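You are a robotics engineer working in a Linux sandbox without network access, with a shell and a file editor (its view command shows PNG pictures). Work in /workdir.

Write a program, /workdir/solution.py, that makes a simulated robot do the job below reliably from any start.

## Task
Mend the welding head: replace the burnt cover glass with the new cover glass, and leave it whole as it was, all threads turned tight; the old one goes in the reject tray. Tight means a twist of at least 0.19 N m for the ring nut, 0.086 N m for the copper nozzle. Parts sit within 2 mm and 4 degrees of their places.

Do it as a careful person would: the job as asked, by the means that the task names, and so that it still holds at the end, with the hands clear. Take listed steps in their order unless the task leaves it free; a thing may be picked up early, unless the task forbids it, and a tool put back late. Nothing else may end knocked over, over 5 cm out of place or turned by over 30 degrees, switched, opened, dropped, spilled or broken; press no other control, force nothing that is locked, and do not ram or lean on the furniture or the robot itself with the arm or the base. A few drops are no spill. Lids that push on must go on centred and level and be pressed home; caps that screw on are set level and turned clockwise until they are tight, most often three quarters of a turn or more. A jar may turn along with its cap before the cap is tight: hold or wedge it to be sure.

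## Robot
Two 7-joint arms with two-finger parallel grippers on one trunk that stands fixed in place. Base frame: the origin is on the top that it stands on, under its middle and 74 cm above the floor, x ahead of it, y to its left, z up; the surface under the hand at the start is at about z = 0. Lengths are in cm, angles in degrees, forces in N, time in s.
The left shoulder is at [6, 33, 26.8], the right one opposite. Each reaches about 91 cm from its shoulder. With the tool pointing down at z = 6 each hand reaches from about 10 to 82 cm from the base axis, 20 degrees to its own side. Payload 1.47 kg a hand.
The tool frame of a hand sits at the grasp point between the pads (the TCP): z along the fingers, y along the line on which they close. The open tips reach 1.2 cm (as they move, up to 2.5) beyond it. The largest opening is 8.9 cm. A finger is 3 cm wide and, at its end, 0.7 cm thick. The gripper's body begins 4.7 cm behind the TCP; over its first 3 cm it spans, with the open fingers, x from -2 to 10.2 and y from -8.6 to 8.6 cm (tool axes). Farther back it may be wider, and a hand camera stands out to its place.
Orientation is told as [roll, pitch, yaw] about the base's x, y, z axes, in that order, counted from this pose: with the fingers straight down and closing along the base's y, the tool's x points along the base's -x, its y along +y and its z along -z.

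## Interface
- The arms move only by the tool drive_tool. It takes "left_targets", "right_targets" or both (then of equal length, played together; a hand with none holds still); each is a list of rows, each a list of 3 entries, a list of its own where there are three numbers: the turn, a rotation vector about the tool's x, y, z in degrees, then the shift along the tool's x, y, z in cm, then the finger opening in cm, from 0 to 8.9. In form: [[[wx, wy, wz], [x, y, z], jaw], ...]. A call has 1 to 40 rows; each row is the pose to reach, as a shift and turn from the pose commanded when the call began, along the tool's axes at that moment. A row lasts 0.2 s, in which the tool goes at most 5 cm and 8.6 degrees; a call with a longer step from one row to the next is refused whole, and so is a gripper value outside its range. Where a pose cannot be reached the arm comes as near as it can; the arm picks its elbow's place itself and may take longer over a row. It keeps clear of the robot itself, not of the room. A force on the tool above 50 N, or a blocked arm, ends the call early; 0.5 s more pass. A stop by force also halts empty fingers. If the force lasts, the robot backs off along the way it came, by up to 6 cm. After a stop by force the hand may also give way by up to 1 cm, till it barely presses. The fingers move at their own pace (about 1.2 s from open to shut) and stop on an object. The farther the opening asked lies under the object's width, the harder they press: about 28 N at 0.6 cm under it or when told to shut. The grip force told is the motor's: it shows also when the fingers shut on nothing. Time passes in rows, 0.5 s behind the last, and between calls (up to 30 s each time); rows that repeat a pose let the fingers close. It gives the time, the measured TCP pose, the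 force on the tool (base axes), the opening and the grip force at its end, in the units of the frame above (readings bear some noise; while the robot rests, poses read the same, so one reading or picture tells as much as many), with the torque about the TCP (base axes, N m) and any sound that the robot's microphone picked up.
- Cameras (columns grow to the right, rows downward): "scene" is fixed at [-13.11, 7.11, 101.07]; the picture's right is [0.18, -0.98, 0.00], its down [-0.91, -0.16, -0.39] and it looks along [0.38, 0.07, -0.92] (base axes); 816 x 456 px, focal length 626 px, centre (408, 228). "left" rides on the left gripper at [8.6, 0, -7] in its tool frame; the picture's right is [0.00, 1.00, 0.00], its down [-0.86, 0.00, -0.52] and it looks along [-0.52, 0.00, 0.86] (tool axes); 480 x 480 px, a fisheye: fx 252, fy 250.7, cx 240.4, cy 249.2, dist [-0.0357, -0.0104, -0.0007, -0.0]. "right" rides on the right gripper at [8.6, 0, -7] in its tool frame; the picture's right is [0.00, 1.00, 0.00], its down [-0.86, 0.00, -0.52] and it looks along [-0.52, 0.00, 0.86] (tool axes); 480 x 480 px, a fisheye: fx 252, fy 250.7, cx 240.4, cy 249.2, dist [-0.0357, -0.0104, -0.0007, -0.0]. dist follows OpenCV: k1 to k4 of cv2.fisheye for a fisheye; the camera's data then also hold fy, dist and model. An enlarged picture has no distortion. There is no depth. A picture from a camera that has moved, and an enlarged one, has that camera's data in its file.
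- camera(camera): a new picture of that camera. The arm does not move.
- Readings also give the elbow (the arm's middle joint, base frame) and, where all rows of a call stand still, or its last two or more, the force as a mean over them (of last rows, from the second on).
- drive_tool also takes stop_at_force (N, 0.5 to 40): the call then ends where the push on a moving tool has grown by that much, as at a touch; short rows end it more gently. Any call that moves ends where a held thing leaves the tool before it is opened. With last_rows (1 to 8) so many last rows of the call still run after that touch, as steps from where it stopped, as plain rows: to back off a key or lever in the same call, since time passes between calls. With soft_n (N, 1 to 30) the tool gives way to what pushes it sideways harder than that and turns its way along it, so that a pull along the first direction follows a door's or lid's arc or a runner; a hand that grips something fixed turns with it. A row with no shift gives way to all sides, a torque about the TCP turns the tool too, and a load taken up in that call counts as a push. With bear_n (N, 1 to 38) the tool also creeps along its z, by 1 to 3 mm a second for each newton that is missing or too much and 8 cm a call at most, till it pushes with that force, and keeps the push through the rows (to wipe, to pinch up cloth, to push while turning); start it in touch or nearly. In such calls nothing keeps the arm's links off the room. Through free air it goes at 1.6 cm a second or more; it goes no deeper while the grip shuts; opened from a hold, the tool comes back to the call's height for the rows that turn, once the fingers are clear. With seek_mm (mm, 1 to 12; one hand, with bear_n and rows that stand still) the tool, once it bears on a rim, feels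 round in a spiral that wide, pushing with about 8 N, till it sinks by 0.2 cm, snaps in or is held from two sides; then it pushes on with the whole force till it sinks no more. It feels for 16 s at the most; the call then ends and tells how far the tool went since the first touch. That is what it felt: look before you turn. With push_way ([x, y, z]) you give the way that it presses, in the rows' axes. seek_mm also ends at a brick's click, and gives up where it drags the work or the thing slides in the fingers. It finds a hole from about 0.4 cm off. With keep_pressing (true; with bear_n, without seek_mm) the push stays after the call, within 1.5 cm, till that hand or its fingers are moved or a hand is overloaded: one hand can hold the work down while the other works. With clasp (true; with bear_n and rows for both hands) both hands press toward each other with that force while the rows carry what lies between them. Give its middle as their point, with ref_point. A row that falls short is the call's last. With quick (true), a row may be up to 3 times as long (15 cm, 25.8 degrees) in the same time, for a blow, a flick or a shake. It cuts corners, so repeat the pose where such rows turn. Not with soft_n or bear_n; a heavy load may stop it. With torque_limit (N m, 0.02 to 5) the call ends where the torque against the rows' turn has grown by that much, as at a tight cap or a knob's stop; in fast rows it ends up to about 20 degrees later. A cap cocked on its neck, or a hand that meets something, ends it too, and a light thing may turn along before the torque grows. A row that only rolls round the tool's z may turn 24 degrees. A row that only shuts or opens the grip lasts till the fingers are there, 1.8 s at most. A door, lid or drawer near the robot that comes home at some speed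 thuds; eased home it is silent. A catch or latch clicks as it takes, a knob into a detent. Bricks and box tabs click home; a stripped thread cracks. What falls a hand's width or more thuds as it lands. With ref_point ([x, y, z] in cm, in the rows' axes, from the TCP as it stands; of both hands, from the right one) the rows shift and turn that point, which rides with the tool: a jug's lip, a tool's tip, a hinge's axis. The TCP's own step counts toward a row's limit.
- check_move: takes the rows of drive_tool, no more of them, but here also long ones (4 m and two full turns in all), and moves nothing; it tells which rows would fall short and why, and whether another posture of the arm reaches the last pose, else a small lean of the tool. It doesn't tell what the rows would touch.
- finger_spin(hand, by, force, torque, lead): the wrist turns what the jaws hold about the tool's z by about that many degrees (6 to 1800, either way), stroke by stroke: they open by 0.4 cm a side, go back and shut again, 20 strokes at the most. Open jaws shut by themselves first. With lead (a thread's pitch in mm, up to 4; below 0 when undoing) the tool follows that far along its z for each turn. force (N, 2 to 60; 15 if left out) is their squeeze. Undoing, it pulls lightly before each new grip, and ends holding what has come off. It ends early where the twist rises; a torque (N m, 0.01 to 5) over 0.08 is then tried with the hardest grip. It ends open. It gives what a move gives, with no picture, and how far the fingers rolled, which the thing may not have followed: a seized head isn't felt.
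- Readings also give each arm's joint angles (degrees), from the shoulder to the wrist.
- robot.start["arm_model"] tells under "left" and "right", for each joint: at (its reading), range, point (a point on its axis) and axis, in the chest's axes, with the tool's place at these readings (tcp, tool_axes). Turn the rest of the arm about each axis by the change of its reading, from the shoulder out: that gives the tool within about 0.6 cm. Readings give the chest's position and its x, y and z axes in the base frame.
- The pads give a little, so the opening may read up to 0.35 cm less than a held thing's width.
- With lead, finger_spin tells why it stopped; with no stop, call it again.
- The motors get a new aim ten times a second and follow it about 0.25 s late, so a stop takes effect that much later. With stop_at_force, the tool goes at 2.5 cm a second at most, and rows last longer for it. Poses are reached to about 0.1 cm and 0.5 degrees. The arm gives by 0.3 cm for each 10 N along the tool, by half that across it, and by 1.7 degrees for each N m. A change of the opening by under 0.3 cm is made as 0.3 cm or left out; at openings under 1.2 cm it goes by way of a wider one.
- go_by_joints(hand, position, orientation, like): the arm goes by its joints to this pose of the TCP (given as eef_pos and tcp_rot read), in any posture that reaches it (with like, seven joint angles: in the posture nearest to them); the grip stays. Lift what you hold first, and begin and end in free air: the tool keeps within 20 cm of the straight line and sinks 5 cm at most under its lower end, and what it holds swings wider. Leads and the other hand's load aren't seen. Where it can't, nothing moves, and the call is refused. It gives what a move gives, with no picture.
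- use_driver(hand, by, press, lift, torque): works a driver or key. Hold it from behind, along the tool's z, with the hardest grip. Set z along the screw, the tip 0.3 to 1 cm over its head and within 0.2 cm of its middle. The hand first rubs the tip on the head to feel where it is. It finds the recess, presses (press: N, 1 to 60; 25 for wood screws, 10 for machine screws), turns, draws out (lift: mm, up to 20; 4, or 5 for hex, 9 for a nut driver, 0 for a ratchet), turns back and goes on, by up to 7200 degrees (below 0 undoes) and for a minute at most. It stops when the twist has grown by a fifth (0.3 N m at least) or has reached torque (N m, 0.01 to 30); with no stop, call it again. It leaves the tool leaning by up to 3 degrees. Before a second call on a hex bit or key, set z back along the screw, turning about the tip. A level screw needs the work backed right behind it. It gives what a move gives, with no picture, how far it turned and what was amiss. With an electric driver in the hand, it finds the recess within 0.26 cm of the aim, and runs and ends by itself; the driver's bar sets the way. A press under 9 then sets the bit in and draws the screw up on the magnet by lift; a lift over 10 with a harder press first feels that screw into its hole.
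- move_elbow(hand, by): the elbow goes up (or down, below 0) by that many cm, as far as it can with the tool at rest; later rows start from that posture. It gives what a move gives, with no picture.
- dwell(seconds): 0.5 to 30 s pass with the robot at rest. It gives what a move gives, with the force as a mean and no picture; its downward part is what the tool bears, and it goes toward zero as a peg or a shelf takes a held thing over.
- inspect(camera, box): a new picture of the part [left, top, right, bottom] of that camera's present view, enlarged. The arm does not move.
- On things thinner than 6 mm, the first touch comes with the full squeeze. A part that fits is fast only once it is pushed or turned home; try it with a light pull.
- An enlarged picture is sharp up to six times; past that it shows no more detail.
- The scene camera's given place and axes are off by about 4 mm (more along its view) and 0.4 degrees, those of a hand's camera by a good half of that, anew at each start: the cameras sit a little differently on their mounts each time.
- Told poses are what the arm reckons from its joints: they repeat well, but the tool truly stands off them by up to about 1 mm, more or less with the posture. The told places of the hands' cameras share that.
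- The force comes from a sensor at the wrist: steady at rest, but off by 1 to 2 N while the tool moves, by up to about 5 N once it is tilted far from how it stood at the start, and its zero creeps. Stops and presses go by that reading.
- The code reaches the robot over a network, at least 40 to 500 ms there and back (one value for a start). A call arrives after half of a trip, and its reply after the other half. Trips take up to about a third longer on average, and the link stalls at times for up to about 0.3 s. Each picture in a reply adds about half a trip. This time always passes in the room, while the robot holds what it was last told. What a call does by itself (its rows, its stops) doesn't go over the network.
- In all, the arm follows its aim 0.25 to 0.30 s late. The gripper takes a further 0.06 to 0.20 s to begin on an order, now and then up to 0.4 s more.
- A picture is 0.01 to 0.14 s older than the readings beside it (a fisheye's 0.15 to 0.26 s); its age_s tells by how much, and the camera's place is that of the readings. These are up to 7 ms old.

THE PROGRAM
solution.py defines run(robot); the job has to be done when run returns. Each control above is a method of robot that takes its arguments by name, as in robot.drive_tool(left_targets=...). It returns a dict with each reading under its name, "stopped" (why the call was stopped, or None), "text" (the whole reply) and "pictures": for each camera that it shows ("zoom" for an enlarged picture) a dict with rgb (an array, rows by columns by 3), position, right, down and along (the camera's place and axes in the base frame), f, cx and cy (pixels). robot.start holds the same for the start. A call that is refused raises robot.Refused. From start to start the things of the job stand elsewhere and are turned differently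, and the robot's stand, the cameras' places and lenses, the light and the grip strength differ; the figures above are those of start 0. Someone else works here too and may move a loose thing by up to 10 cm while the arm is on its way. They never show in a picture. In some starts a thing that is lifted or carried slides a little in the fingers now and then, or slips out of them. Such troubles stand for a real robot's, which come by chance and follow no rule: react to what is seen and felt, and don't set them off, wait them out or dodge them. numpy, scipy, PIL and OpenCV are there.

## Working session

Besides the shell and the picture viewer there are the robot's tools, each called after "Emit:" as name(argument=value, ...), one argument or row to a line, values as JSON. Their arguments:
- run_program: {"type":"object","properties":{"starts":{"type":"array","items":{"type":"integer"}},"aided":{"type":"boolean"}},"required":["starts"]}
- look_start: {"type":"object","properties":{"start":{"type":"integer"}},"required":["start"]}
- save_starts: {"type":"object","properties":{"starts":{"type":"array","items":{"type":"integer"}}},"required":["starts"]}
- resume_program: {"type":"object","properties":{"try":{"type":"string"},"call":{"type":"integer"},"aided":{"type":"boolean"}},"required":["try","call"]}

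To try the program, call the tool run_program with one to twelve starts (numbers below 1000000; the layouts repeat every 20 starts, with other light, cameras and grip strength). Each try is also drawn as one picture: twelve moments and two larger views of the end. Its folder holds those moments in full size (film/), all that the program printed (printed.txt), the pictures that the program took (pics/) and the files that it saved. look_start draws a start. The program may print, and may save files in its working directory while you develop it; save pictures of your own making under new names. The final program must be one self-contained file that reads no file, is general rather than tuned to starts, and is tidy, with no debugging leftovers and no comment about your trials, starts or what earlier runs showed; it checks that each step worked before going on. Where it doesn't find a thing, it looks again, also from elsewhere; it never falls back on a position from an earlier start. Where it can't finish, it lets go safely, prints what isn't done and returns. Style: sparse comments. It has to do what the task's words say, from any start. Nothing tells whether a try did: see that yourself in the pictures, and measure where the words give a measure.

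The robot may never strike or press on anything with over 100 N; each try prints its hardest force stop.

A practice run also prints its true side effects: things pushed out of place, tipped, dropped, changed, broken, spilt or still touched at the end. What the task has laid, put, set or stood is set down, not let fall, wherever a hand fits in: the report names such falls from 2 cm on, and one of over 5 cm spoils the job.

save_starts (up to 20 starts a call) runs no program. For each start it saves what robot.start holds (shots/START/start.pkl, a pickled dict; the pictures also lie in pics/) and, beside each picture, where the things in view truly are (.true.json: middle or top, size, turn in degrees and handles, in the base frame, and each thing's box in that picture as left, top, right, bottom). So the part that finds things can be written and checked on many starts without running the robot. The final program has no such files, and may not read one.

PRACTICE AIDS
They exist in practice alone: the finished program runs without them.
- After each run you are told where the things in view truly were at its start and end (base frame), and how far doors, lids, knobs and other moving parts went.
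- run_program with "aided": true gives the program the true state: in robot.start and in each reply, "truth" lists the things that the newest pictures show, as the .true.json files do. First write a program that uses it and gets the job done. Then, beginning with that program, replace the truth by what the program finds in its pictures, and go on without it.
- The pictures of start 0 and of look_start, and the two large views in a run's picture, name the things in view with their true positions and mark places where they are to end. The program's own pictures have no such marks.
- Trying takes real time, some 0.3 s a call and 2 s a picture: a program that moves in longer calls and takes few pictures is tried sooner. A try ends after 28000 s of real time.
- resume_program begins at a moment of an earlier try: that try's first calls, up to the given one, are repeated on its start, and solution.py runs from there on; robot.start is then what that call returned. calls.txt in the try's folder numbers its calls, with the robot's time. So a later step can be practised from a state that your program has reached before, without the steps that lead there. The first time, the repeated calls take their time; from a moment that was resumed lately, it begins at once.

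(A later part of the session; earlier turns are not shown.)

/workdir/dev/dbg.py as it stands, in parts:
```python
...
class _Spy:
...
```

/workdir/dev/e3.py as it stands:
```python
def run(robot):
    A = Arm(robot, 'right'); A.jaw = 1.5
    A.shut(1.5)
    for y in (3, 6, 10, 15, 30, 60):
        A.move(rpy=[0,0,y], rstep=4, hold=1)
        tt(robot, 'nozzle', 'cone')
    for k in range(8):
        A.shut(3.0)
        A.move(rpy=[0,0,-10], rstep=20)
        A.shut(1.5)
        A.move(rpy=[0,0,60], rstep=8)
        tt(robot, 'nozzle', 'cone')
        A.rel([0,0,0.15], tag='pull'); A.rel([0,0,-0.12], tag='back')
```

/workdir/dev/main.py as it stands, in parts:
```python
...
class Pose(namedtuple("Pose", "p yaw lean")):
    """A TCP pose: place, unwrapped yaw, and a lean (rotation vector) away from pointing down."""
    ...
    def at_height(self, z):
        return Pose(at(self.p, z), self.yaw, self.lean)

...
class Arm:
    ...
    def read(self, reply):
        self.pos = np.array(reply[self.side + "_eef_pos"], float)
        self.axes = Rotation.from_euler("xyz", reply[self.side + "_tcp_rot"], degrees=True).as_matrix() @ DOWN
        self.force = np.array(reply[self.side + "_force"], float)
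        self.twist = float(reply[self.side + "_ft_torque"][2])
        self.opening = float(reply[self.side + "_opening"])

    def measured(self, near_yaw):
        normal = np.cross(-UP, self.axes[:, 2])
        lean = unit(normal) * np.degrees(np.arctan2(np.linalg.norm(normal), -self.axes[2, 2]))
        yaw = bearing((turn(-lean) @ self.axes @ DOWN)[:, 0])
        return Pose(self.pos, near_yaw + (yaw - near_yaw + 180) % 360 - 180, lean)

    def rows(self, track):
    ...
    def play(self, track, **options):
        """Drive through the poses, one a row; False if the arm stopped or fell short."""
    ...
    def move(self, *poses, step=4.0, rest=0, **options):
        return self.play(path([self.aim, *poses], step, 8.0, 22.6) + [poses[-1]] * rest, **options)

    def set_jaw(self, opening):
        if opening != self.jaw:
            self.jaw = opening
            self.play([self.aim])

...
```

View /workdir/runs/016_start2/film.png

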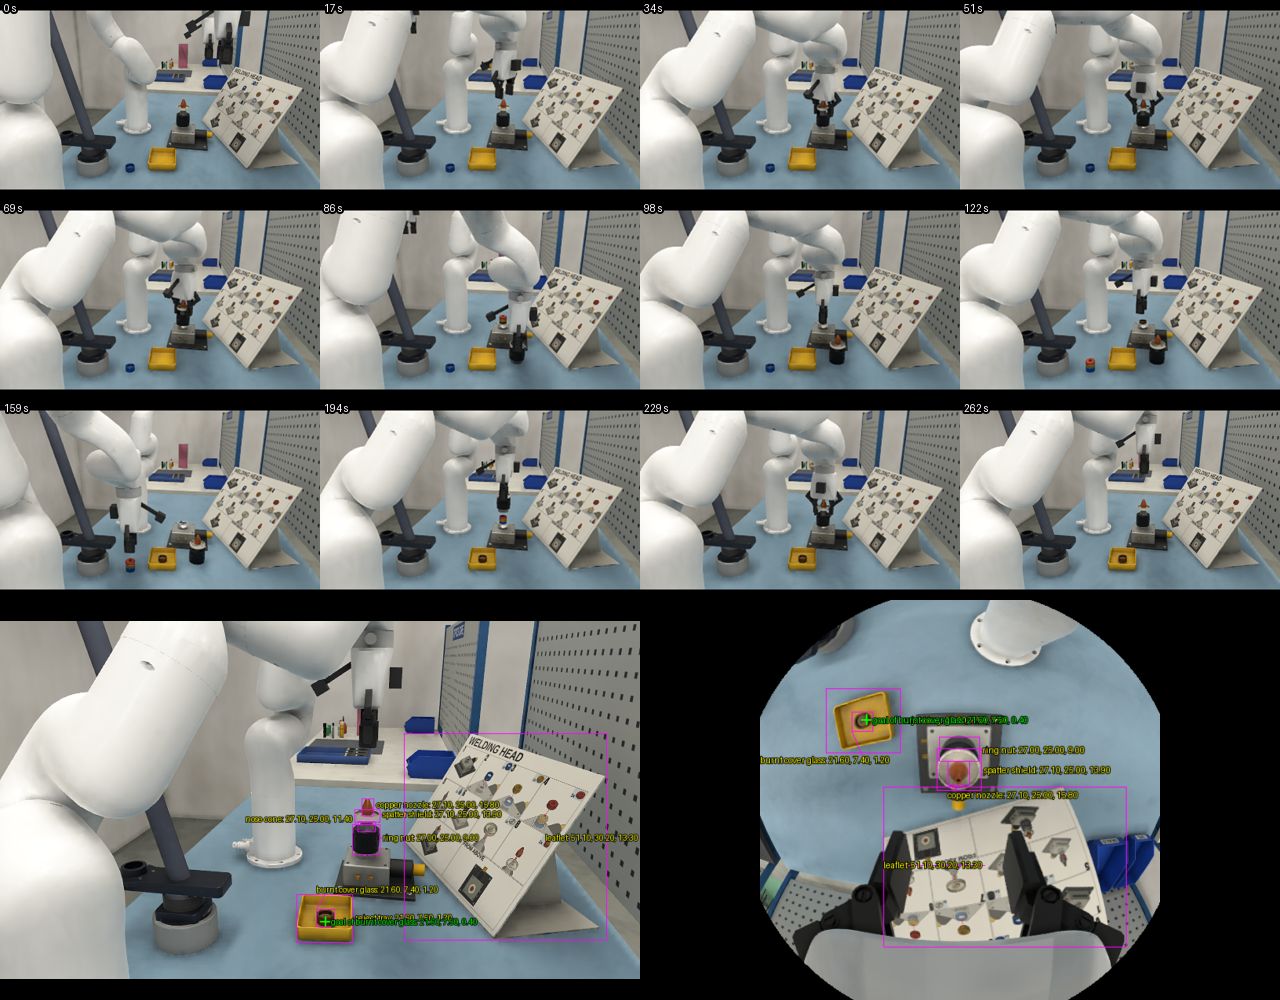

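```bash
cd /workdir && grep -v "matches\|> measure\|inspect\|\* spatter\|\* copper\|\* reject" runs/016_start2/log.txt | cut -c1-170 | sed -n '1,400p' | grep -n "in_hand\|touch_down\|measure\|close_in\|pick\|set_down\|stopped" | head -60; ls runs/016_start2/pics | head -80
```

```text
19:< measure  = (view, Match([26.91 24.77 14.3 ], lean [0. 0.], misfit 0.016))
21:< measure  = (view, Match([26.87 24.83 14.3 ], lean [0. 0.], misfit 0.014))
23:< measure  = (view, Match([27.19 24.83 14.3 ], lean [0. 0.], misfit 0.010))
73:> set_down ([33.  10.   6.6], 6.20)
77:> in_hand ()
78:< measure  = (view, Match([32.95  9.96 11.21], lean [-0.  -0.2], misfit 0.010))
79:< in_hand  = ([-0.07 -0.02 -0.04], [-0.04 -0.16  0.  ])
80:> touch_down (6.14)
84:    [71] t=88.8 n=10 p=[33.04, 10.05, 6.2] rpy=[-0.1, 0.2, 0.2] F=[-0.4, -0.2, 0.4] T=0.0 o=5.12 g=27.4 stopped in row 9 (right hand): the force on the tool changed by as
86:< touch_down  = 0.06
95:< measure  = (view, Match([27.06 25.05  9.5 ], lean [0. 0.], misfit 0.009))
96:> pick ((gas ring, seal ring), [27.03 24.99  8.5 ])
103:> close_in (new glass, [12.13  0.53  0.  ], 3.42, 10)
112:< measure  = (view, Match([12.1   0.91  0.  ], lean [0. 0.], misfit 0.019))
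113:< close_in  = [12.1   0.91  0.  ]
114:> set_down ([12.1   0.91  1.6 ], 4.20)
117:> in_hand ()
119:< measure  = (view, Match([12.21  0.87  8.37], lean [ 0.2 -1. ], misfit 0.011))
120:< in_hand  = ([ 0.1  -0.01 -0.06], [ 0.16 -1.01  0.  ])
121:> touch_down (4.26)
125:    [89] t=113.8 n=10 p=[12.1, 0.93, 4.2] rpy=[0.1, 0.0, -179.8] F=[-0.4, -0.1, 0.5] T=0.0 o=3.0 g=26.7 stopped in row 9 (right hand): the force on the tool changed by as
129:< touch_down  = -0.06
134:< measure  = (view, Match([12.22  0.94  2.6 ], lean [0. 0.], misfit 0.009))
138:< measure  = (view, None)
139:> pick ((burnt glass), [27.03 24.99  6.9 ])
155:> set_down ([21.58  7.4   0.4 ], 4.20)
158:> in_hand ()
160:< measure  = (view, Match([21.64  7.45 32.48], lean [-0.1  2.4], misfit 0.027))
161:< in_hand  = ([ 0.12  0.01 -0.07], [-0.06  2.37  0.  ])
162:> touch_down (3.87)
165:    [110] t=151.3 n=10 p=[21.63, 7.39, 3.78] rpy=[0.1, 0.0, 0.1] F=[-0.2, 0.2, 0.4] T=0.0 o=3.0 g=27.5 stopped in row 9 (right hand): the force on the tool changed by as 
167:< touch_down  = -0.09
170:< measure  = (view, None)
171:> close_in (seal ring, [12.1   0.91  2.6 ], 3.42, 10)
175:< measure  = (view, Match([12.23  0.89  2.6 ], lean [0. 0.], misfit 0.013))
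176:< close_in  = [12.23  0.89  2.6 ]
177:> pick ((new glass, gas ring, seal ring), [12.23  0.89  0.  ])
196:> set_down ([27.03 24.99  6.9 ], 4.20)
200:> in_hand ()
201:< measure  = (view, Match([27.   25.04 12.64], lean [-0.3  1.2], misfit 0.019))
202:< in_hand  = ([ 0.04  0.06 -0.03], [-0.27  1.16  0.  ])
203:> touch_down (10.35)
208:    [128] t=178.7 n=10 p=[26.98, 25.0, 10.32] rpy=[-0.2, 0.1, -0.3] F=[-0.8, -0.2, 0.3] T=-0.01 o=3.0 g=27.7 stopped in row 9 (right hand): the force on the tool changed 
212:< touch_down  = -0.03
215:< measure  = (view, Match([27.02 25.01  9.5 ], lean [0. 0.], misfit 0.008))
217:> close_in (nose, [33.  10.   6.6], 6.10, 14)
220:< measure  = (view, Match([33.09 10.04  6.6 ], lean [0. 0.], misfit 0.013))
221:< close_in  = [33.09 10.04  6.6 ]
222:> pick ((nose), [33.09 10.04  6.6 ])
235:> in_hand ()
236:< measure  = (view, Match([26.98 24.99 19.25], lean [-0.  -0.2], misfit 0.007))
237:< in_hand  = ([-0.01 -0.01  0.09], [-0.   -0.19  0.  ])
238:> touch_down (13.35, 5)
242:    [144] t=199.5 n=10 p=[26.96, 24.99, 13.33] rpy=[-0.1, 0.1, 0.2] F=[-0.5, 0.2, 0.2] T=0.01 o=5.12 g=27.8 stopped in row 9 (right hand): the force on the tool changed b
244:< touch_down  = -0.02
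279:    [173] t=249.8 n=7 p=[27.13, 25.06, 12.81] rpy=[0.2, 0.1, 32.1] F=[1.0, 2.3, 0.2] T=-0.25 o=5.08 g=26.8 stopped in row 3 (right hand): the torque grew by the amount as
287:< measure  = (view, Match([27.07 24.99 14.3 ], lean [0. 0.], misfit 0.022))
000_left.json
000_left.png
000_right.json
000_right.png
000_scene.json
000_scene.png
005_right.json
005_right.png
006_right.json
006_right.png
008_right.json
008_right.png
012_zoom.json
012_zoom.png
016_zoom.json
016_zoom.png
019_zoom.json
019_zoom.png
083_zoom.json
083_zoom.png
093_zoom.json
093_zoom.png
103_zoom.json
103_zoom.png
105_zoom.json
105_zoom.png
111_zoom.json
111_zoom.png
116_zoom.json
116_zoom.png
124_right.json
124_right.png
127_right.json
127_right.png
129_zoom.json
129_zoom.png
135_zoom.json
135_zoom.png
140_zoom.json
140_zoom.png
150_zoom.json
150_zoom.png
155_zoom.json
155_zoom.png
160_zoom.json
160_zoom.png
168_zoom.json
168_zoom.png
212_zoom.json
212_zoom.png
```

```bash
cd /workdir && cat > dev/x1.py <<'EOF'

def run(robot):
    robot=_Spy(robot)
    arm=Arm(robot,'right'); arm.jaw=2.35
    r=robot.drive_tool(**arm.rows([arm.aim]*2), bear_n=10, seek_mm=3)
    print([l for l in r['text'].split('\n') if not l.startswith(('left_','chest','truth'))], r['stopped'])
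    arm.read(r); arm.aim=arm.measured(0)
    arm.play([arm.aim]*2); print(arm.pos, arm.force)
    arm.set_jaw(4.2); arm.move(arm.aim.at_height(15),rest=1); print(arm.pos, arm.aim)
EOF
cat dev/main.py dev/dbg.py dev/x1.py > solution.py
python3 - <<'EOF'
import json,glob
for f in sorted(glob.glob('/workdir/shots/*/pics/000_scene.true.json'),key=lambda s:int(s.split('/')[3])):
    t=json.load(open(f)); t=t if isinstance(t,list) else t.get('things',t)
    print(f.split('/')[3], [(x['name'][:9],x.get('centre'),x.get('tilt')) for x in t if x['name'] in('new cover glass','reject tray','copper nozzle')])
EOF
```

```text
0 [('new cover', [27.6, -2.0, 0.8], 0), ('copper no', [22.0, 20.0, 15.8], 0), ('reject tr', None, None), ('reject tr', [16.8, -1.2, 1.3], 0)]
1 [('new cover', [17.8, -18.8, 0.8], 0), ('copper no', [27.0, 10.0, 15.8], 0), ('reject tr', None, None), ('reject tr', [33.3, -10.7, 1.3], 0)]
2 [('new cover', [12.1, 0.9, 0.8], 0), ('copper no', [27.0, 25.0, 15.8], 0), ('reject tr', None, None), ('reject tr', [21.6, 7.5, 1.3], 0)]
3 [('new cover', [32.3, -8.3, 0.8], 0), ('copper no', [27.0, 10.0, 15.8], 0), ('reject tr', None, None)]
4 [('new cover', [18.9, 13.5, 0.8], 0), ('copper no', [27.0, 25.0, 15.8], 0), ('reject tr', None, None), ('reject tr', [24.5, -0.7, 1.3], 0)]
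5 [('new cover', [24.7, -6.4, 0.8], 0), ('copper no', [27.0, 10.0, 15.8], 0), ('reject tr', None, None), ('reject tr', [26.4, -18.7, 1.3], 0)]
6 [('new cover', [32.1, -13.7, 0.8], 0), ('copper no', [27.0, 10.0, 15.8], 0), ('reject tr', None, None), ('reject tr', [17.9, -12.1, 1.3], 0)]
7 [('new cover', [39.8, 0.4, 0.8], 0), ('copper no', [32.0, 20.0, 15.8], 0), ('reject tr', None, None), ('reject tr', [40.9, -13.4, 1.3], 0)]
8 [('new cover', [19.5, 7.0, 0.8], 0), ('copper no', [27.0, 25.0, 15.8], 0), ('reject tr', None, None), ('reject tr', [30.7, 2.8, 1.3], 0)]
9 [('new cover', [33.6, -9.4, 0.8], 0), ('copper no', [27.0, 10.0, 15.8], 0), ('reject tr', None, None)]
10 [('new cover', [29.9, -11.0, 0.8], 0), ('copper no', [22.0, 10.0, 15.8], 0), ('reject tr', None, None)]
11 [('new cover', [29.4, -2.0, 0.8], 0), ('copper no', [27.0, 10.0, 15.8], 0), ('reject tr', None, None), ('reject tr', [17.9, -12.7, 1.3], 0)]
12 [('new cover', [17.3, 15.8, 0.8], 0), ('copper no', [27.0, 25.0, 15.8], 0), ('reject tr', None, None), ('reject tr', [29.9, 3.6, 1.3], 0)]
13 [('new cover', [23.2, 10.2, 0.8], 0), ('copper no', [27.0, 20.0, 15.8], 0), ('reject tr', None, None), ('reject tr', [31.9, -1.4, 1.3], 0)]
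14 [('new cover', [4.6, 10.3, 0.8], 0), ('copper no', [12.0, 20.0, 15.8], 0), ('reject tr', None, None)]
15 [('new cover', [15.2, -8.6, 0.8], 0), ('copper no', [27.0, 10.0, 15.8], 0), ('reject tr', None, None), ('reject tr', [30.2, -9.7, 1.3], 0)]
16 [('new cover', [16.0, -10.6, 0.8], 0), ('copper no', [32.0, 15.0, 15.8], 0), ('reject tr', None, None), ('reject tr', [37.0, -3.9, 1.3], 0)]
17 [('new cover', [18.1, 5.2, 0.8], 0), ('copper no', [22.0, 20.0, 15.8], 0), ('reject tr', None, None), ('reject tr', [24.4, -9.4, 1.3], 0)]
18 [('new cover', [3.5, -7.9, 0.8], 0), ('copper no', [17.0, 20.0, 15.8], 0), ('reject tr', None, None), ('reject tr', [27.8, -10.0, 1.3], 0)]
19 [('new cover', [37.2, -2.9, 0.8], 0), ('copper no', [32.0, 20.0, 15.8], 0), ('reject tr', None, None), ('reject tr', [38.6, -13.3, 1.3], 0)]
```

Emit:
resume_program(
  try="016_start3",
  call=124,
  aided=true,
)

```text
start 3: the program ran to its end; ended at 184 s after 4 calls; force stops 0; side effects: none; picture: runs/017_start3/film.png
truly, at the start (base frame, cm): new cover glass middle [32.3, -8.3, 0.8], turned -50.0 degrees; nose cone middle [27.0, 10.0, 11.4], turned -90.0 degrees; spatter shield middle [27.0, 10.0, 13.9], turned -90.0 degrees; ring nut middle [27.0, 10.0, 9.0], turned -90.0 degrees; copper nozzle middle [27.0, 10.0, 15.8], turned -90.0 degrees; reject tray top [13.9, 3.6, 0.4], turned 126.0 degrees; leaflet middle [53.7, 14.1, 13.3], turned -103.0 degrees
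truly, at the end (base frame, cm): new cover glass middle [27.0, 10.0, 7.7], turned -51.0 degrees; gas ring middle [27.0, 10.0, 8.7], turned -104.0 degrees; seal ring middle [26.9, 10.0, 9.7], turned -104.0 degrees; nose cone middle [19.1, -11.9, 3.8], turned -91.0 degrees; spatter shield middle [19.1, -11.9, 6.3], turned -91.0 degrees; ring nut middle [19.1, -11.9, 2.3], turned -124.0 degrees; copper nozzle middle [19.1, -11.9, 8.1], turned -91.0 degrees; burnt cover glass middle [13.7, 3.5, 1.2], turned -75.0 degrees; reject tray top [14.0, 3.6, 0.4], turned 126.0 degrees; reject tray middle [14.0, 3.6, 1.3], turned 126.0 degrees; leaflet middle [53.7, 14.1, 13.3], turned -103.0 degrees
['clock: 180.4', 'right_eef_pos: [26.91, 9.93, 10.2]', 'right_tcp_rot: [-0.1, -0.1, -14.7]', 'right_force: [0.5, -0.3, 0.1]', 'right_mean force: [-0.48, -1.88, 4.66]', 'right_ft_torque: [-0.02, 0.08, 0.01]', 'right_opening: 2.97', 'right_grasp_force: 16.3', 'right_joint angles: [54.3, 11.7, 9.9, 125.0, -3.1, 43.5, -98.9]', 'right_elbow: [11.71, -23.51, 54.4]', "right joints allow a turn about the tool's z of: [280.0, -80.0]", 'the right tool went since the first touch: [-0.03, -0.05, -0.66]', 'stopped in row 2 (right hand): it sank and bears again, or is held from two sides; the commanded pose is now the measured one'] stopped in row 2 (right hand): it sank and bears again, or is held from two sides; the commanded pose is now the measured one
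[26.91  9.96 10.2 ] [ 0.  -0.3 -0.1]
[26.88  9.9  14.99] Pose(p=array([26.91,  9.93, 15.  ]), yaw=-14.700087266506898, lean=array([-0.12210259, -0.07135087,  0.        ]))
```

```bash
cd /workdir && cat > dev/x1.py <<'EOF'

def run(robot):
    robot=_Spy(robot)
    arm=Arm(robot,'right'); arm.jaw=4.0
    arm.move(Pose([27.03,24.99,22],0),rest=1)
    arm.move(Pose([27.03,24.99,17.0],0),step=0.5,stop_at_force=5); z=arm.twist
    arm.set_jaw(1.5); print(arm.pos,arm.opening,arm.force,z)
    for i in range(5):
        arm.move(Pose(arm.aim.p,arm.aim.yaw-1),rest=1); print(round(arm.aim.yaw), arm.measured(0).yaw.__round__(1), arm.twist, _STATE['truth'].get('copper nozzle'), _STATE['truth'].get('nose cone'))
        r=robot.camera(camera='right'); print([(t['name'],t['yaw']) for t in r['truth'] if t['name'] in ('copper nozzle','nose cone')])
    for i in range(8):
        arm.move(Pose(arm.aim.p,arm.aim.yaw+2.5),rest=1)
        r=robot.camera(camera='right'); print(round(arm.aim.yaw), arm.twist,[(t['name'],t['yaw']) for t in r['truth'] if t['name'] in ('copper nozzle','nose cone')])
EOF
cat dev/main.py dev/dbg.py dev/x1.py > solution.py
```

```text
(no output)
```

Emit:
resume_program(
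  try="016_start2",
  call=182,
  aided=true,
)

```text
start 2: the program ran to its end; ended at 283 s after 29 calls; force stops 0; side effects: head nozzle is still touched; picture: runs/018_start2/film.png
truly, at the start (base frame, cm): new cover glass middle [12.1, 0.9, 0.8], turned 85.0 degrees; nose cone middle [27.0, 25.0, 11.4], turned -90.0 degrees; spatter shield middle [27.0, 25.0, 13.9], turned -90.0 degrees; ring nut middle [27.0, 25.0, 9.0], turned -90.0 degrees; copper nozzle middle [27.0, 25.0, 15.8], turned -90.0 degrees; reject tray top [21.6, 7.5, 0.4], turned -84.0 degrees; leaflet middle [51.1, 30.2, 13.3], turned -71.0 degrees; reject tray middle [21.6, 7.5, 1.3], turned -84.0 degrees
truly, at the end (base frame, cm): new cover glass middle [27.0, 25.0, 7.7], turned -95.0 degrees; nose cone middle [27.0, 25.0, 11.4], turned -75.0 degrees; spatter shield middle [27.0, 25.0, 13.9], turned -75.0 degrees; ring nut middle [27.0, 25.0, 9.0], turned -117.0 degrees; copper nozzle middle [27.0, 25.0, 15.8], turned -75.0 degrees; burnt cover glass middle [21.6, 7.4, 1.2], turned -90.0 degrees; reject tray top [21.6, 7.5, 0.4], turned -84.0 degrees; reject tray middle [21.6, 7.5, 1.3], turned -84.0 degrees; leaflet middle [51.1, 30.2, 13.3], turned -71.0 degrees
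[26.98 24.99 17.02] 2.2 [-0.3 -0.2  0.4] 0.0
-1 -1.3 0.0 ([27.1, 25.0, 15.8], 0, -90.0) ([27.1, 25.0, 11.4], 0, -90.0)
[('nose cone', -92.0), ('copper nozzle', -92.0)]
-2 -2.0 -0.01 ([27.1, 25.0, 15.8], 0, -90.0) ([27.1, 25.0, 11.4], 0, -90.0)
[('nose cone', -92.0), ('copper nozzle', -92.0)]
-3 -3.3 0.0 ([27.1, 25.0, 15.8], 0, -90.0) ([27.1, 25.0, 11.4], 0, -90.0)
[('nose cone', -94.0), ('copper nozzle', -94.0)]
-4 -4.0 0.0 ([27.1, 25.0, 15.8], 0, -90.0) ([27.1, 25.0, 11.4], 0, -90.0)
[('nose cone', -94.0), ('copper nozzle', -94.0)]
-5 -5.0 0.0 ([27.1, 25.0, 15.8], 0, -90.0) ([27.1, 25.0, 11.4], 0, -90.0)
[('nose cone', -95.0), ('copper nozzle', -95.0)]
-2 0.0 [('nose cone', -93.0), ('copper nozzle', -93.0)]
0 0.0 [('nose cone', -91.0), ('copper nozzle', -91.0)]
2 0.0 [('nose cone', -88.0), ('copper nozzle', -88.0)]
5 0.0 [('nose cone', -85.0), ('copper nozzle', -85.0)]
8 0.0 [('nose cone', -83.0), ('copper nozzle', -83.0)]
10 0.0 [('nose cone', -80.0), ('copper nozzle', -80.0)]
12 0.0 [('nose cone', -78.0), ('copper nozzle', -78.0)]
15 -0.01 [('nose cone', -75.0), ('copper nozzle', -75.0)]
```

```bash
cd /workdir && sed -n 1,32p runs/016_start2/calls.txt | cut -c1-120; head -c 1500 dev/e2.py; echo; grep -l "nozzle" runs/00*/printed.txt
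```

```text
1 6.7 s drive_tool
2 9.6 s go_by_joints
3 11.2 s drive_tool
4 11.3 s camera
5 11.8 s camera
6 12.1 s camera
7 13.6 s drive_tool
8 13.8 s check_move
9 16.0 s drive_tool
10 16.1 s inspect
11 16.2 s check_move
12 17.4 s drive_tool
13 17.5 s inspect
14 17.7 s check_move
15 19.4 s drive_tool
16 19.4 s inspect
17 19.7 s check_move
18 19.8 s check_move
19 19.9 s check_move
20 20.0 s check_move
21 20.1 s check_move
22 20.2 s check_move
23 20.3 s check_move
24 20.5 s check_move
25 20.6 s check_move
26 20.7 s check_move
27 20.8 s check_move
28 20.8 s check_move
29 20.9 s check_move
30 21.0 s check_move
31 21.1 s check_move
32 21.2 s check_move
def run(robot):
    A = Arm(robot, 'right'); L = Arm(robot, 'left')
    H = np.array(truth(robot.start, 'copper nozzle')['centre'])
    r = L.move([10, 80, 42], [0,0,0]); print(r['left_joint angles'], r['left_elbow'])
    A.goto([28, -14, 20], [0,0,0])
    for j in (8.9, 7, 6, 5, 4, 3, 2.2, 1.2, 0):
        A.goto([28,-14,3.2], jaw=j, hold=3)
        A.move([28,-14,0.5], step=0.15, stop_at_force=3, tag='touch')
        A.take(robot.dwell(seconds=0.5)); A.log('dwell')
    A.goto([28, -14, 26], jaw=4)
    A.goto([H[0], H[1], 26])
    A.goto([H[0], H[1], 17.05])
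    pic = robot.camera(camera='right')['pictures']['right']
    A.shut(1.8)
    A.spin(by=-360, force=25, lead=-1.5)
    r = robot.camera(camera='right'); ptruth(r)

runs/002_start0/printed.txt
runs/004_start0/printed.txt
runs/005_start0/printed.txt
runs/008_start0/printed.txt
runs/009_start0/printed.txt
```

```bash
cd /workdir && grep -v "touch\|dwell" runs/004_start0/printed.txt | cut -c1-260 | head -24; echo ----; grep -i "nozzle\|cone" runs/005_start0/printed.txt | cut -c1-260 | head -12; tail -n +17 dev/e3.py | head -30; sed -n 32,40p runs/016_start2/calls.txt
```

```text
move           t=3.4 p=[ 9.94 80.01 42.03] rpy=[0.  0.  0.1] F=[ 0.1  0.  -0.1] T=[0.   0.01 0.01] o=8.87 g=0.1 stop=None
    left joints allow a turn about the tool's z of: [270.0, -80.0]
[-70.4, 1.8, -15.2, 83.1, 0.5, 95.1, 94.5] [6.71, 39.09, 55.9]
move           t=6.0 p=[ 27.97 -14.02  19.98] rpy=[0.  0.  0.1] F=[-0.1 -0.2  0. ] T=[ 0.02 -0.01  0.  ] o=8.87 g=0.0 stop=None
    right joints allow a turn about the tool's z of: [360.0, -100.0]
fix            t=6.8 p=[ 27.95 -14.03  20.01] rpy=[-0.1  0.   0.1] F=[ 0.  -0.1  0.1] T=[ 0.01  0.02 -0.01] o=8.87 g=0.2 stop=None
    right joints allow a turn about the tool's z of: [360.0, -100.0]
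fix            t=7.7 p=[ 28.04 -13.91  19.98] rpy=[-0.1  0.   0.1] F=[0.  0.  0.1] T=[ 0.01  0.   -0.01] o=8.87 g=0.0 stop=None
    right joints allow a turn about the tool's z of: [360.0, -100.0]
fix            t=8.5 p=[ 28.06 -14.01  19.98] rpy=[-0.1  0.   0.1] F=[-0.2 -0.1  0. ] T=[ 0.   -0.01 -0.01] o=8.87 g=0.1 stop=None
    right joints allow a turn about the tool's z of: [360.0, -100.0]
move           t=10.9 p=[ 27.97 -14.01   3.17] rpy=[-0.1  0.   0.1] F=[ 0.1 -0.1  0.2] T=[0.03 0.03 0.  ] o=8.87 g=0.0 stop=None
    right joints allow a turn about the tool's z of: [350.0, -40.0]
fix            t=11.8 p=[ 27.98 -14.01   3.18] rpy=[-0.1  0.   0.1] F=[ 0.1 -0.1  0.3] T=[0.02 0.03 0.  ] o=8.87 g=0.2 stop=None
    right joints allow a turn about the tool's z of: [360.0, -40.0]
    right joints allow a turn about the tool's z of: [310.0, -30.0] / stopped in row 16 (right hand): the force on the tool changed by as much as was asked; the commanded pose now lies on the row's line, as far along as the tool got
move           t=18.1 p=[ 28.03 -14.02   3.13] rpy=[-0.1  0.1  0.1] F=[0.2 0.  0.1] T=[ 0.    0.04 -0.01] o=6.99 g=0.1 stop=None
    right joints allow a turn about the tool's z of: [360.0, -40.0]
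fix            t=18.9 p=[ 28.   -13.92   3.25] rpy=[-0.1  0.1  0.1] F=[ 0.1 -0.1  0. ] T=[0.02 0.03 0.  ] o=6.99 g=0.1 stop=None
    right joints allow a turn about the tool's z of: [360.0, -40.0]
fix            t=19.7 p=[ 28.02 -14.02   3.24] rpy=[-0.1  0.1  0.1] F=[0.2 0.1 0. ] T=[ 0.    0.05 -0.01] o=6.99 g=0.0 stop=None
    right joints allow a turn about the tool's z of: [350.0, -40.0]
fix            t=20.6 p=[ 27.92 -14.05   3.13] rpy=[-0.1  0.1  0.1] F=[0.1 0.  0.1] T=[ 0.    0.03 -0.01] o=6.99 g=0.1 stop=None
    right joints allow a turn about the tool's z of: [350.0, -40.0]
----
      * nose cone [22.0, 20.0, 11.4] [4.2, 4.2, 7.5] yaw -87.0 tilt 0 [7.7, 15.2]
      * copper nozzle [22.0, 20.0, 15.8] [2.2, 2.2, 3.0] yaw -87.0 tilt 0 [14.3, 17.3]
      * nose cone [22.0, 20.0, 11.4] [4.2, 4.2, 7.5] yaw -84.0 tilt 0 [7.7, 15.2]
      * copper nozzle [22.0, 20.0, 15.8] [2.2, 2.2, 3.0] yaw -84.0 tilt 0 [14.3, 17.3]
      * nose cone [22.0, 20.0, 11.4] [4.2, 4.2, 7.5] yaw -80.0 tilt 0 [7.7, 15.2]
      * copper nozzle [22.0, 20.0, 15.8] [2.2, 2.2, 3.0] yaw -80.0 tilt 0 [14.3, 17.3]
      * nose cone [22.0, 20.0, 11.4] [4.2, 4.2, 7.5] yaw -75.0 tilt 0 [7.7, 15.2]
      * copper nozzle [22.0, 20.0, 15.8] [2.2, 2.2, 3.0] yaw -75.0 tilt 0 [14.3, 17.3]
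      * nose cone [22.0, 20.0, 11.4] [4.2, 4.2, 7.5] yaw -60.0 tilt 0 [7.7, 15.2]
      * copper nozzle [22.0, 19.9, 15.8] [2.2, 2.2, 3.0] yaw -60.0 tilt 0 [14.3, 17.3]
      * nose cone [22.0, 19.9, 11.4] [4.2, 4.2, 7.5] yaw -30.0 tilt 0 [7.7, 15.2]
      * copper nozzle [22.0, 19.9, 15.8] [2.2, 2.2, 3.0] yaw -30.0 tilt 0 [14.3, 17.3]
32 21.2 s check_move
33 23.4 s drive_tool
34 24.4 s drive_tool
35 27.1 s drive_tool
36 28.7 s drive_tool
37 30.8 s drive_tool
38 32.8 s drive_tool
39 34.0 s drive_tool
40 36.0 s drive_tool
```

```bash
cd /workdir && cat > dev/x1.py <<'EOF'

def run(robot):
    robot=_Spy(robot)
    arm=Arm(robot,'right'); arm.jaw=3.0
    arm.move(Pose([27.03,24.99,30],60),rest=1)
    r=robot.go_by_joints(hand='left',position=[20,62,35],orientation=[0,0,45]); 
    r=robot.go_by_joints(hand='left',position=[27,42,16],orientation=[0,90,90]); print(r['left_eef_pos'],r['left_tcp_rot'])
    # tool x up, z toward -y
    r=robot.drive_tool(left_targets=[[[0,0,0],[-3,0,0],5.5]]+[[[0,0,0],[-3,0,2*i],5.5] for i in range(1,9)]+[[[0,0,0],[-3,0,15.6],5.5]]*2); print(r['left_eef_pos'],r['left_force'],r['stopped'])
    r=robot.drive_tool(left_targets=[[[0,0,0],[0,0,0],2.0]]); print(r['left_opening'],r['left_force'])
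    print(arm.move(Pose([27.03,24.99,17.1],60),step=0.5,stop_at_force=5)); z=arm.twist
    arm.set_jaw(1.5); print(arm.pos,arm.opening,arm.force,z)
    for d in [-1.5]*6+[3]*8:
        arm.move(Pose(arm.aim.p,arm.aim.yaw+d),rest=1)
        r=robot.camera(camera='right'); print(round(arm.aim.yaw,1), arm.twist,[(t['name'][:6],t['yaw']) for t in r['truth'] if t['name'] in ('copper nozzle','nose cone','spatter shield')])
EOF
cat dev/main.py dev/dbg.py dev/x1.py > solution.py
```

```text
(no output)
```

Emit:
resume_program(
  try="016_start2",
  call=182,
  aided=true,
)

```text
start 2: the program ran to its end; ended at 301 s after 35 calls; force stops 0; side effects: head shield is still touched; head nozzle is still touched; picture: runs/019_start2/film.png
truly, at the start (base frame, cm): new cover glass middle [12.1, 0.9, 0.8], turned 85.0 degrees; nose cone middle [27.0, 25.0, 11.4], turned -90.0 degrees; spatter shield middle [27.0, 25.0, 13.9], turned -90.0 degrees; ring nut middle [27.0, 25.0, 9.0], turned -90.0 degrees; copper nozzle middle [27.0, 25.0, 15.8], turned -90.0 degrees; reject tray top [21.6, 7.5, 0.4], turned -84.0 degrees; leaflet middle [51.1, 30.2, 13.3], turned -71.0 degrees; reject tray middle [21.6, 7.5, 1.3], turned -84.0 degrees
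truly, at the end (base frame, cm): nose cone middle [27.0, 25.0, 11.4], turned -90.0 degrees; spatter shield middle [27.0, 25.0, 13.9], turned -90.0 degrees; ring nut middle [27.0, 25.0, 9.0], turned -117.0 degrees; copper nozzle middle [27.0, 25.0, 15.8], turned -90.0 degrees; burnt cover glass middle [21.6, 7.4, 1.2], turned -90.0 degrees; reject tray top [21.6, 7.5, 0.4], turned -84.0 degrees; reject tray middle [21.6, 7.5, 1.3], turned -84.0 degrees; leaflet middle [51.1, 30.2, 13.3], turned -71.0 degrees
[26.99, 41.95, 16.0] [33.3, 89.9, 123.1]
[27.02, 26.39, 13.02] [0.0, 0.2, 0.4] None
4.96 [0.1, 0.2, 0.5]
True
[27.03 24.98 17.12] 2.2 [-0.4  0.   0.2] 0.0
58.5 0.15 [('nose c', -91.0), ('spatte', -91.0), ('copper', -91.0)]
57.0 0.17 [('nose c', -91.0), ('spatte', -91.0), ('copper', -91.0)]
55.5 0.16 [('nose c', -91.0), ('spatte', -91.0), ('copper', -91.0)]
54.0 0.14 [('nose c', -91.0), ('spatte', -91.0), ('copper', -91.0)]
52.5 0.12 [('nose c', -91.0), ('spatte', -91.0), ('copper', -91.0)]
51.0 0.12 [('nose c', -91.0), ('spatte', -91.0), ('copper', -91.0)]
54.0 -0.25 [('nose c', -90.0), ('spatte', -90.0), ('copper', -90.0)]
57.0 -0.21 [('nose c', -90.0), ('spatte', -90.0), ('copper', -90.0)]
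60.0 -0.2 [('nose c', -90.0), ('spatte', -90.0), ('copper', -90.0)]
63.0 -0.16 [('nose c', -90.0), ('spatte', -90.0), ('copper', -90.0)]
66.0 -0.13 [('nose c', -90.0), ('spatte', -90.0), ('copper', -90.0)]
69.0 -0.1 [('nose c', -90.0), ('spatte', -90.0), ('copper', -90.0)]
72.0 -0.09 [('nose c', -90.0), ('spatte', -90.0), ('copper', -90.0)]
75.0 -0.17 [('nose c', -90.0), ('spatte', -90.0), ('copper', -90.0)]
```

```bash
cd /workdir && grep -n "^    \[3[0-9]\]\|^    \[4[0-4]\]\|find_stroke" runs/016_start14/log.txt | cut -c1-330; grep -n "^    \[[0-9]*\] t=" runs/016_start14/log.txt | sed -n '40,75p' | cut -c1-130
```

```text
39:> find_stroke ()
45:    [32] t=24.3 n=12 p=[22.01, 14.03, 21.76] rpy=[0.3, 0.0, -115.2] F=[0.2, 0.1, -0.3] T=0.01 o=5.8 g=0.0 
46:    [33] t=26.9 n=9 p=[12.02, 19.98, 21.45] rpy=[-0.1, 0.2, 159.9] F=[0.2, 0.1, 0.0] T=0.0 o=5.8 g=0.0 
47:    [34] t=28.0 n=2 p=[12.08, 19.96, 17.45] rpy=[-0.1, 0.2, 159.9] F=[0.2, 0.1, 0.3] T=0.01 o=5.8 g=0.1 
48:    [35] t=30.8 n=10 p=[12.09, 20.01, 12.87] rpy=[-0.1, 0.2, 159.9] F=[0.2, 0.1, 0.0] T=-0.01 o=5.8 g=0.1 
49:    [36] t=33.1 n=5 p=[12.08, 19.98, 12.96] rpy=[-0.1, -0.3, 61.0] F=[0.1, 0.2, -0.2] T=0.0 o=5.8 g=0.1 
50:    [37] t=35.1 n=1 p=[12.04, 20.0, 12.94] rpy=[-0.1, -0.3, 61.0] F=[-0.1, 0.4, 0.0] T=-0.01 o=5.16 g=15.8 
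51:    [38] t=36.8 n=5 p=[11.95, 19.99, 12.96] rpy=[-0.2, -0.2, 162.3] F=[-2.4, 0.4, 0.3] T=0.02 o=5.2 g=16.9 
52:    [39] t=38.2 n=1 p=[12.11, 19.96, 12.96] rpy=[-0.1, -0.2, 162.3] F=[0.1, 0.1, -0.3] T=0.01 o=5.76 g=0.1 
53:    [40] t=40.0 n=5 p=[12.1, 19.99, 13.01] rpy=[0.1, -0.3, 60.8] F=[0.2, 0.2, -0.1] T=0.0 o=5.76 g=0.1 
54:    [41] t=41.9 n=1 p=[12.06, 19.97, 12.96] rpy=[0.1, -0.2, 60.9] F=[0.1, 0.1, 0.0] T=-0.01 o=5.12 g=15.9 
55:    [42] t=43.6 n=5 p=[12.02, 19.99, 13.0] rpy=[0.1, -0.1, 162.2] F=[-2.0, -1.3, 1.6] T=-0.04 o=5.12 g=15.9 
57:    [43] t=44.8 n=1 p=[12.08, 19.96, 12.97] rpy=[0.1, -0.1, 162.3] F=[0.1, 0.1, -0.1] T=0.01 o=5.8 g=0.1 
58:    [44] t=46.5 n=5 p=[12.05, 20.01, 13.0] rpy=[0.0, -0.3, 60.7] F=[0.1, 0.2, 0.0] T=0.0 o=5.8 g=0.0 
81:    [65] t=83.1 n=1 p=[12.07, 20.05, 13.18] rpy=[-0.2, -0.2, 60.7] F=[-0.1, 0.2, -0.1] T=0.0 o=5.12 g=16.8 
82:    [66] t=84.8 n=5 p=[11.96, 19.99, 13.22] rpy=[-0.2, 0.0, 162.7] F=[-2.7, 0.3, 0.8] T=-0.05 o=5.12 g=16.0 
83:    [67] t=86.2 n=1 p=[12.1, 19.98, 13.21] rpy=[-0.2, 0.0, 162.2] F=[-0.2, 0.1, -0.3] T=-0.01 o=5.76 g=0.0 
84:    [68] t=87.9 n=5 p=[12.09, 20.05, 13.26] rpy=[-0.1, -0.2, 60.6] F=[-0.4, 0.2, -0.2] T=0.01 o=5.76 g=0.0 
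85:    [69] t=89.8 n=1 p=[12.06, 20.02, 13.23] rpy=[0.0, -0.1, 60.8] F=[-0.3, 0.3, -0.1] T=0.0 o=5.2 g=15.8 
86:    [70] t=91.6 n=5 p=[11.99, 20.0, 13.27] rpy=[-0.1, -0.3, 162.4] F=[-2.9, 0.4, 0.5] T=-0.05 o=5.2 g=16.7 
88:    [71] t=92.8 n=1 p=[12.15, 19.97, 13.3] rpy=[0.2, 0.2, 161.9] F=[0.0, 0.2, -0.4] T=0.0 o=5.76 g=0.2 
89:    [72] t=94.5 n=5 p=[12.1, 19.99, 13.31] rpy=[0.0, -0.3, 60.5] F=[0.0, 0.1, -0.4] T=0.0 o=5.76 g=0.1 
90:    [73] t=96.4 n=1 p=[12.06, 19.99, 13.27] rpy=[0.0, -0.3, 60.7] F=[-0.1, 0.2, -0.2] T=-0.01 o=5.12 g=16.5 
91:    [74] t=98.2 n=5 p=[11.97, 20.0, 13.3] rpy=[-0.1, 0.0, 162.3] F=[-2.5, 0.6, 0.2] T=-0.04 o=5.08 g=15.6 
92:    [75] t=99.8 n=1 p=[12.1, 19.95, 13.27] rpy=[-0.1, 0.0, 162.0] F=[-0.1, 0.0, -0.3] T=0.0 o=5.76 g=0.0 
93:    [76] t=101.7 n=5 p=[12.07, 19.99, 13.29] rpy=[-0.2, -0.3, 60.8] F=[0.0, 0.1, -0.3] T=0.0 o=5.76 g=0.0 
94:    [77] t=103.6 n=1 p=[12.05, 20.0, 13.29] rpy=[-0.1, -0.3, 60.7] F=[0.0, 0.0, -0.2] T=0.01 o=5.2 g=16.0 
95:    [78] t=105.3 n=5 p=[12.05, 19.97, 13.35] rpy=[-0.1, 0.2, 162.3] F=[-0.7, 0.5, 0.1] T=0.0 o=5.2 g=16.1 
97:    [79] t=107.7 n=8 p=[12.04, 19.96, 14.19] rpy=[-0.1, 0.2, 162.1] F=[-0.1, 0.2, -1.2] T=0.01 o=5.2 g=16.1 
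99:    [80] t=108.7 n=1 p=[12.05, 19.95, 14.16] rpy=[-0.1, 0.2, 162.1] F=[0.0, 0.1, -1.1] T=0.01 o=5.2 g=15.7 
100:    [81] t=110.2 n=4 p=[12.1, 19.97, 20.48] rpy=[-0.1, 0.2, 162.1] F=[-0.1, 0.2, -2.8] T=0.0 o=5.2 g=16.5 
106:    [83] t=115.4 n=21 p=[17.23, -6.7, 20.02] rpy=[0.2, 0.1, -30.1] F=[-0.2, 0.3, -2.7] T=-0.01 o=5.2 g=16.2 
111:    [84] t=117.6 n=7 p=[18.12, -11.85, 11.97] rpy=[0.1, 0.2, 2.1] F=[-0.1, 0.0, -2.5] T=0.0 o=5.2 g=16.0 
117:    [85] t=118.7 n=2 p=[18.14, -11.84, 11.97] rpy=[0.0, 0.2, 2.0] F=[-0.1, 0.0, -2.4] T=0.0 o=5.2 g=16.2 
126:    [87] t=121.7 n=4 p=[18.19, -11.86, 7.42] rpy=[0.0, 0.2, 2.1] F=[-0.3, 0.1, -1.7] T=0.0 o=5.2 g=15.9 
131:    [88] t=124.0 n=10 p=[18.22, -11.81, 6.12] rpy=[0.0, 0.2, 2.1] F=[0.2, 0.0, 0.2] T=0.01 o=5.2 g=16.2 stopped in row 8 (righ
134:    [89] t=125.4 n=1 p=[18.21, -11.81, 6.12] rpy=[0.0, 0.2, 2.1] F=[-0.1, 0.0, 0.1] T=0.01 o=6.16 g=0.1 
135:    [90] t=127.1 n=5 p=[18.19, -11.84, 14.0] rpy=[0.0, 0.2, 2.1] F=[-0.2, 0.0, -0.1] T=0.0 o=6.16 g=0.1 
136:    [91] t=128.5 n=1 p=[18.19, -11.84, 13.99] rpy=[0.0, 0.2, 2.1] F=[-0.1, 0.0, -0.1] T=0.0 o=4.16 g=0.0 
138:    [93] t=132.9 n=13 p=[12.04, 19.99, 16.51] rpy=[0.0, 0.0, 17.1] F=[0.0, 0.1, 0.0] T=0.0 o=4.16 g=0.0 
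147:    [95] t=134.2 n=1 p=[12.11, 19.94, 14.61] rpy=[0.0, 0.1, 17.1] F=[-0.3, 0.3, -0.1] T=-0.01 o=4.16 g=0.0 
148:    [96] t=136.3 n=7 p=[12.05, 19.95, 11.13] rpy=[0.0, 0.1, 17.1] F=[0.0, 0.2, -0.1] T=0.01 o=4.16 g=0.0 
149:    [97] t=138.4 n=1 p=[12.06, 19.97, 11.15] rpy=[0.0, 0.0, 17.1] F=[0.0, 0.3, 0.1] T=0.01 o=2.96 g=16.0 
150:    [98] t=140.0 n=4 p=[12.06, 20.01, 16.56] rpy=[0.0, 0.0, 17.1] F=[-0.1, 0.1, -0.6] T=0.0 o=2.96 g=15.5 
155:    [100] t=144.4 n=17 p=[5.2, 9.65, 10.04] rpy=[0.1, 0.0, -87.6] F=[0.0, 0.2, -0.5] T=0.01 o=2.96 g=15.6 
164:    [102] t=145.9 n=2 p=[5.04, 10.02, 9.96] rpy=[0.1, 0.0, -87.9] F=[-0.1, 0.1, -0.7] T=0.0 o=2.96 g=15.8 
174:    [104] t=148.8 n=3 p=[5.12, 9.98, 5.63] rpy=[0.1, 0.0, -87.9] F=[-0.2, 0.1, -0.5] T=0.01 o=2.96 g=16.4 
177:    [105] t=150.7 n=10 p=[5.04, 10.08, 4.86] rpy=[0.1, 0.0, -87.9] F=[0.0, -0.1, 0.2] T=-0.01 o=2.96 g=15.5 stopped in row 6 (
```

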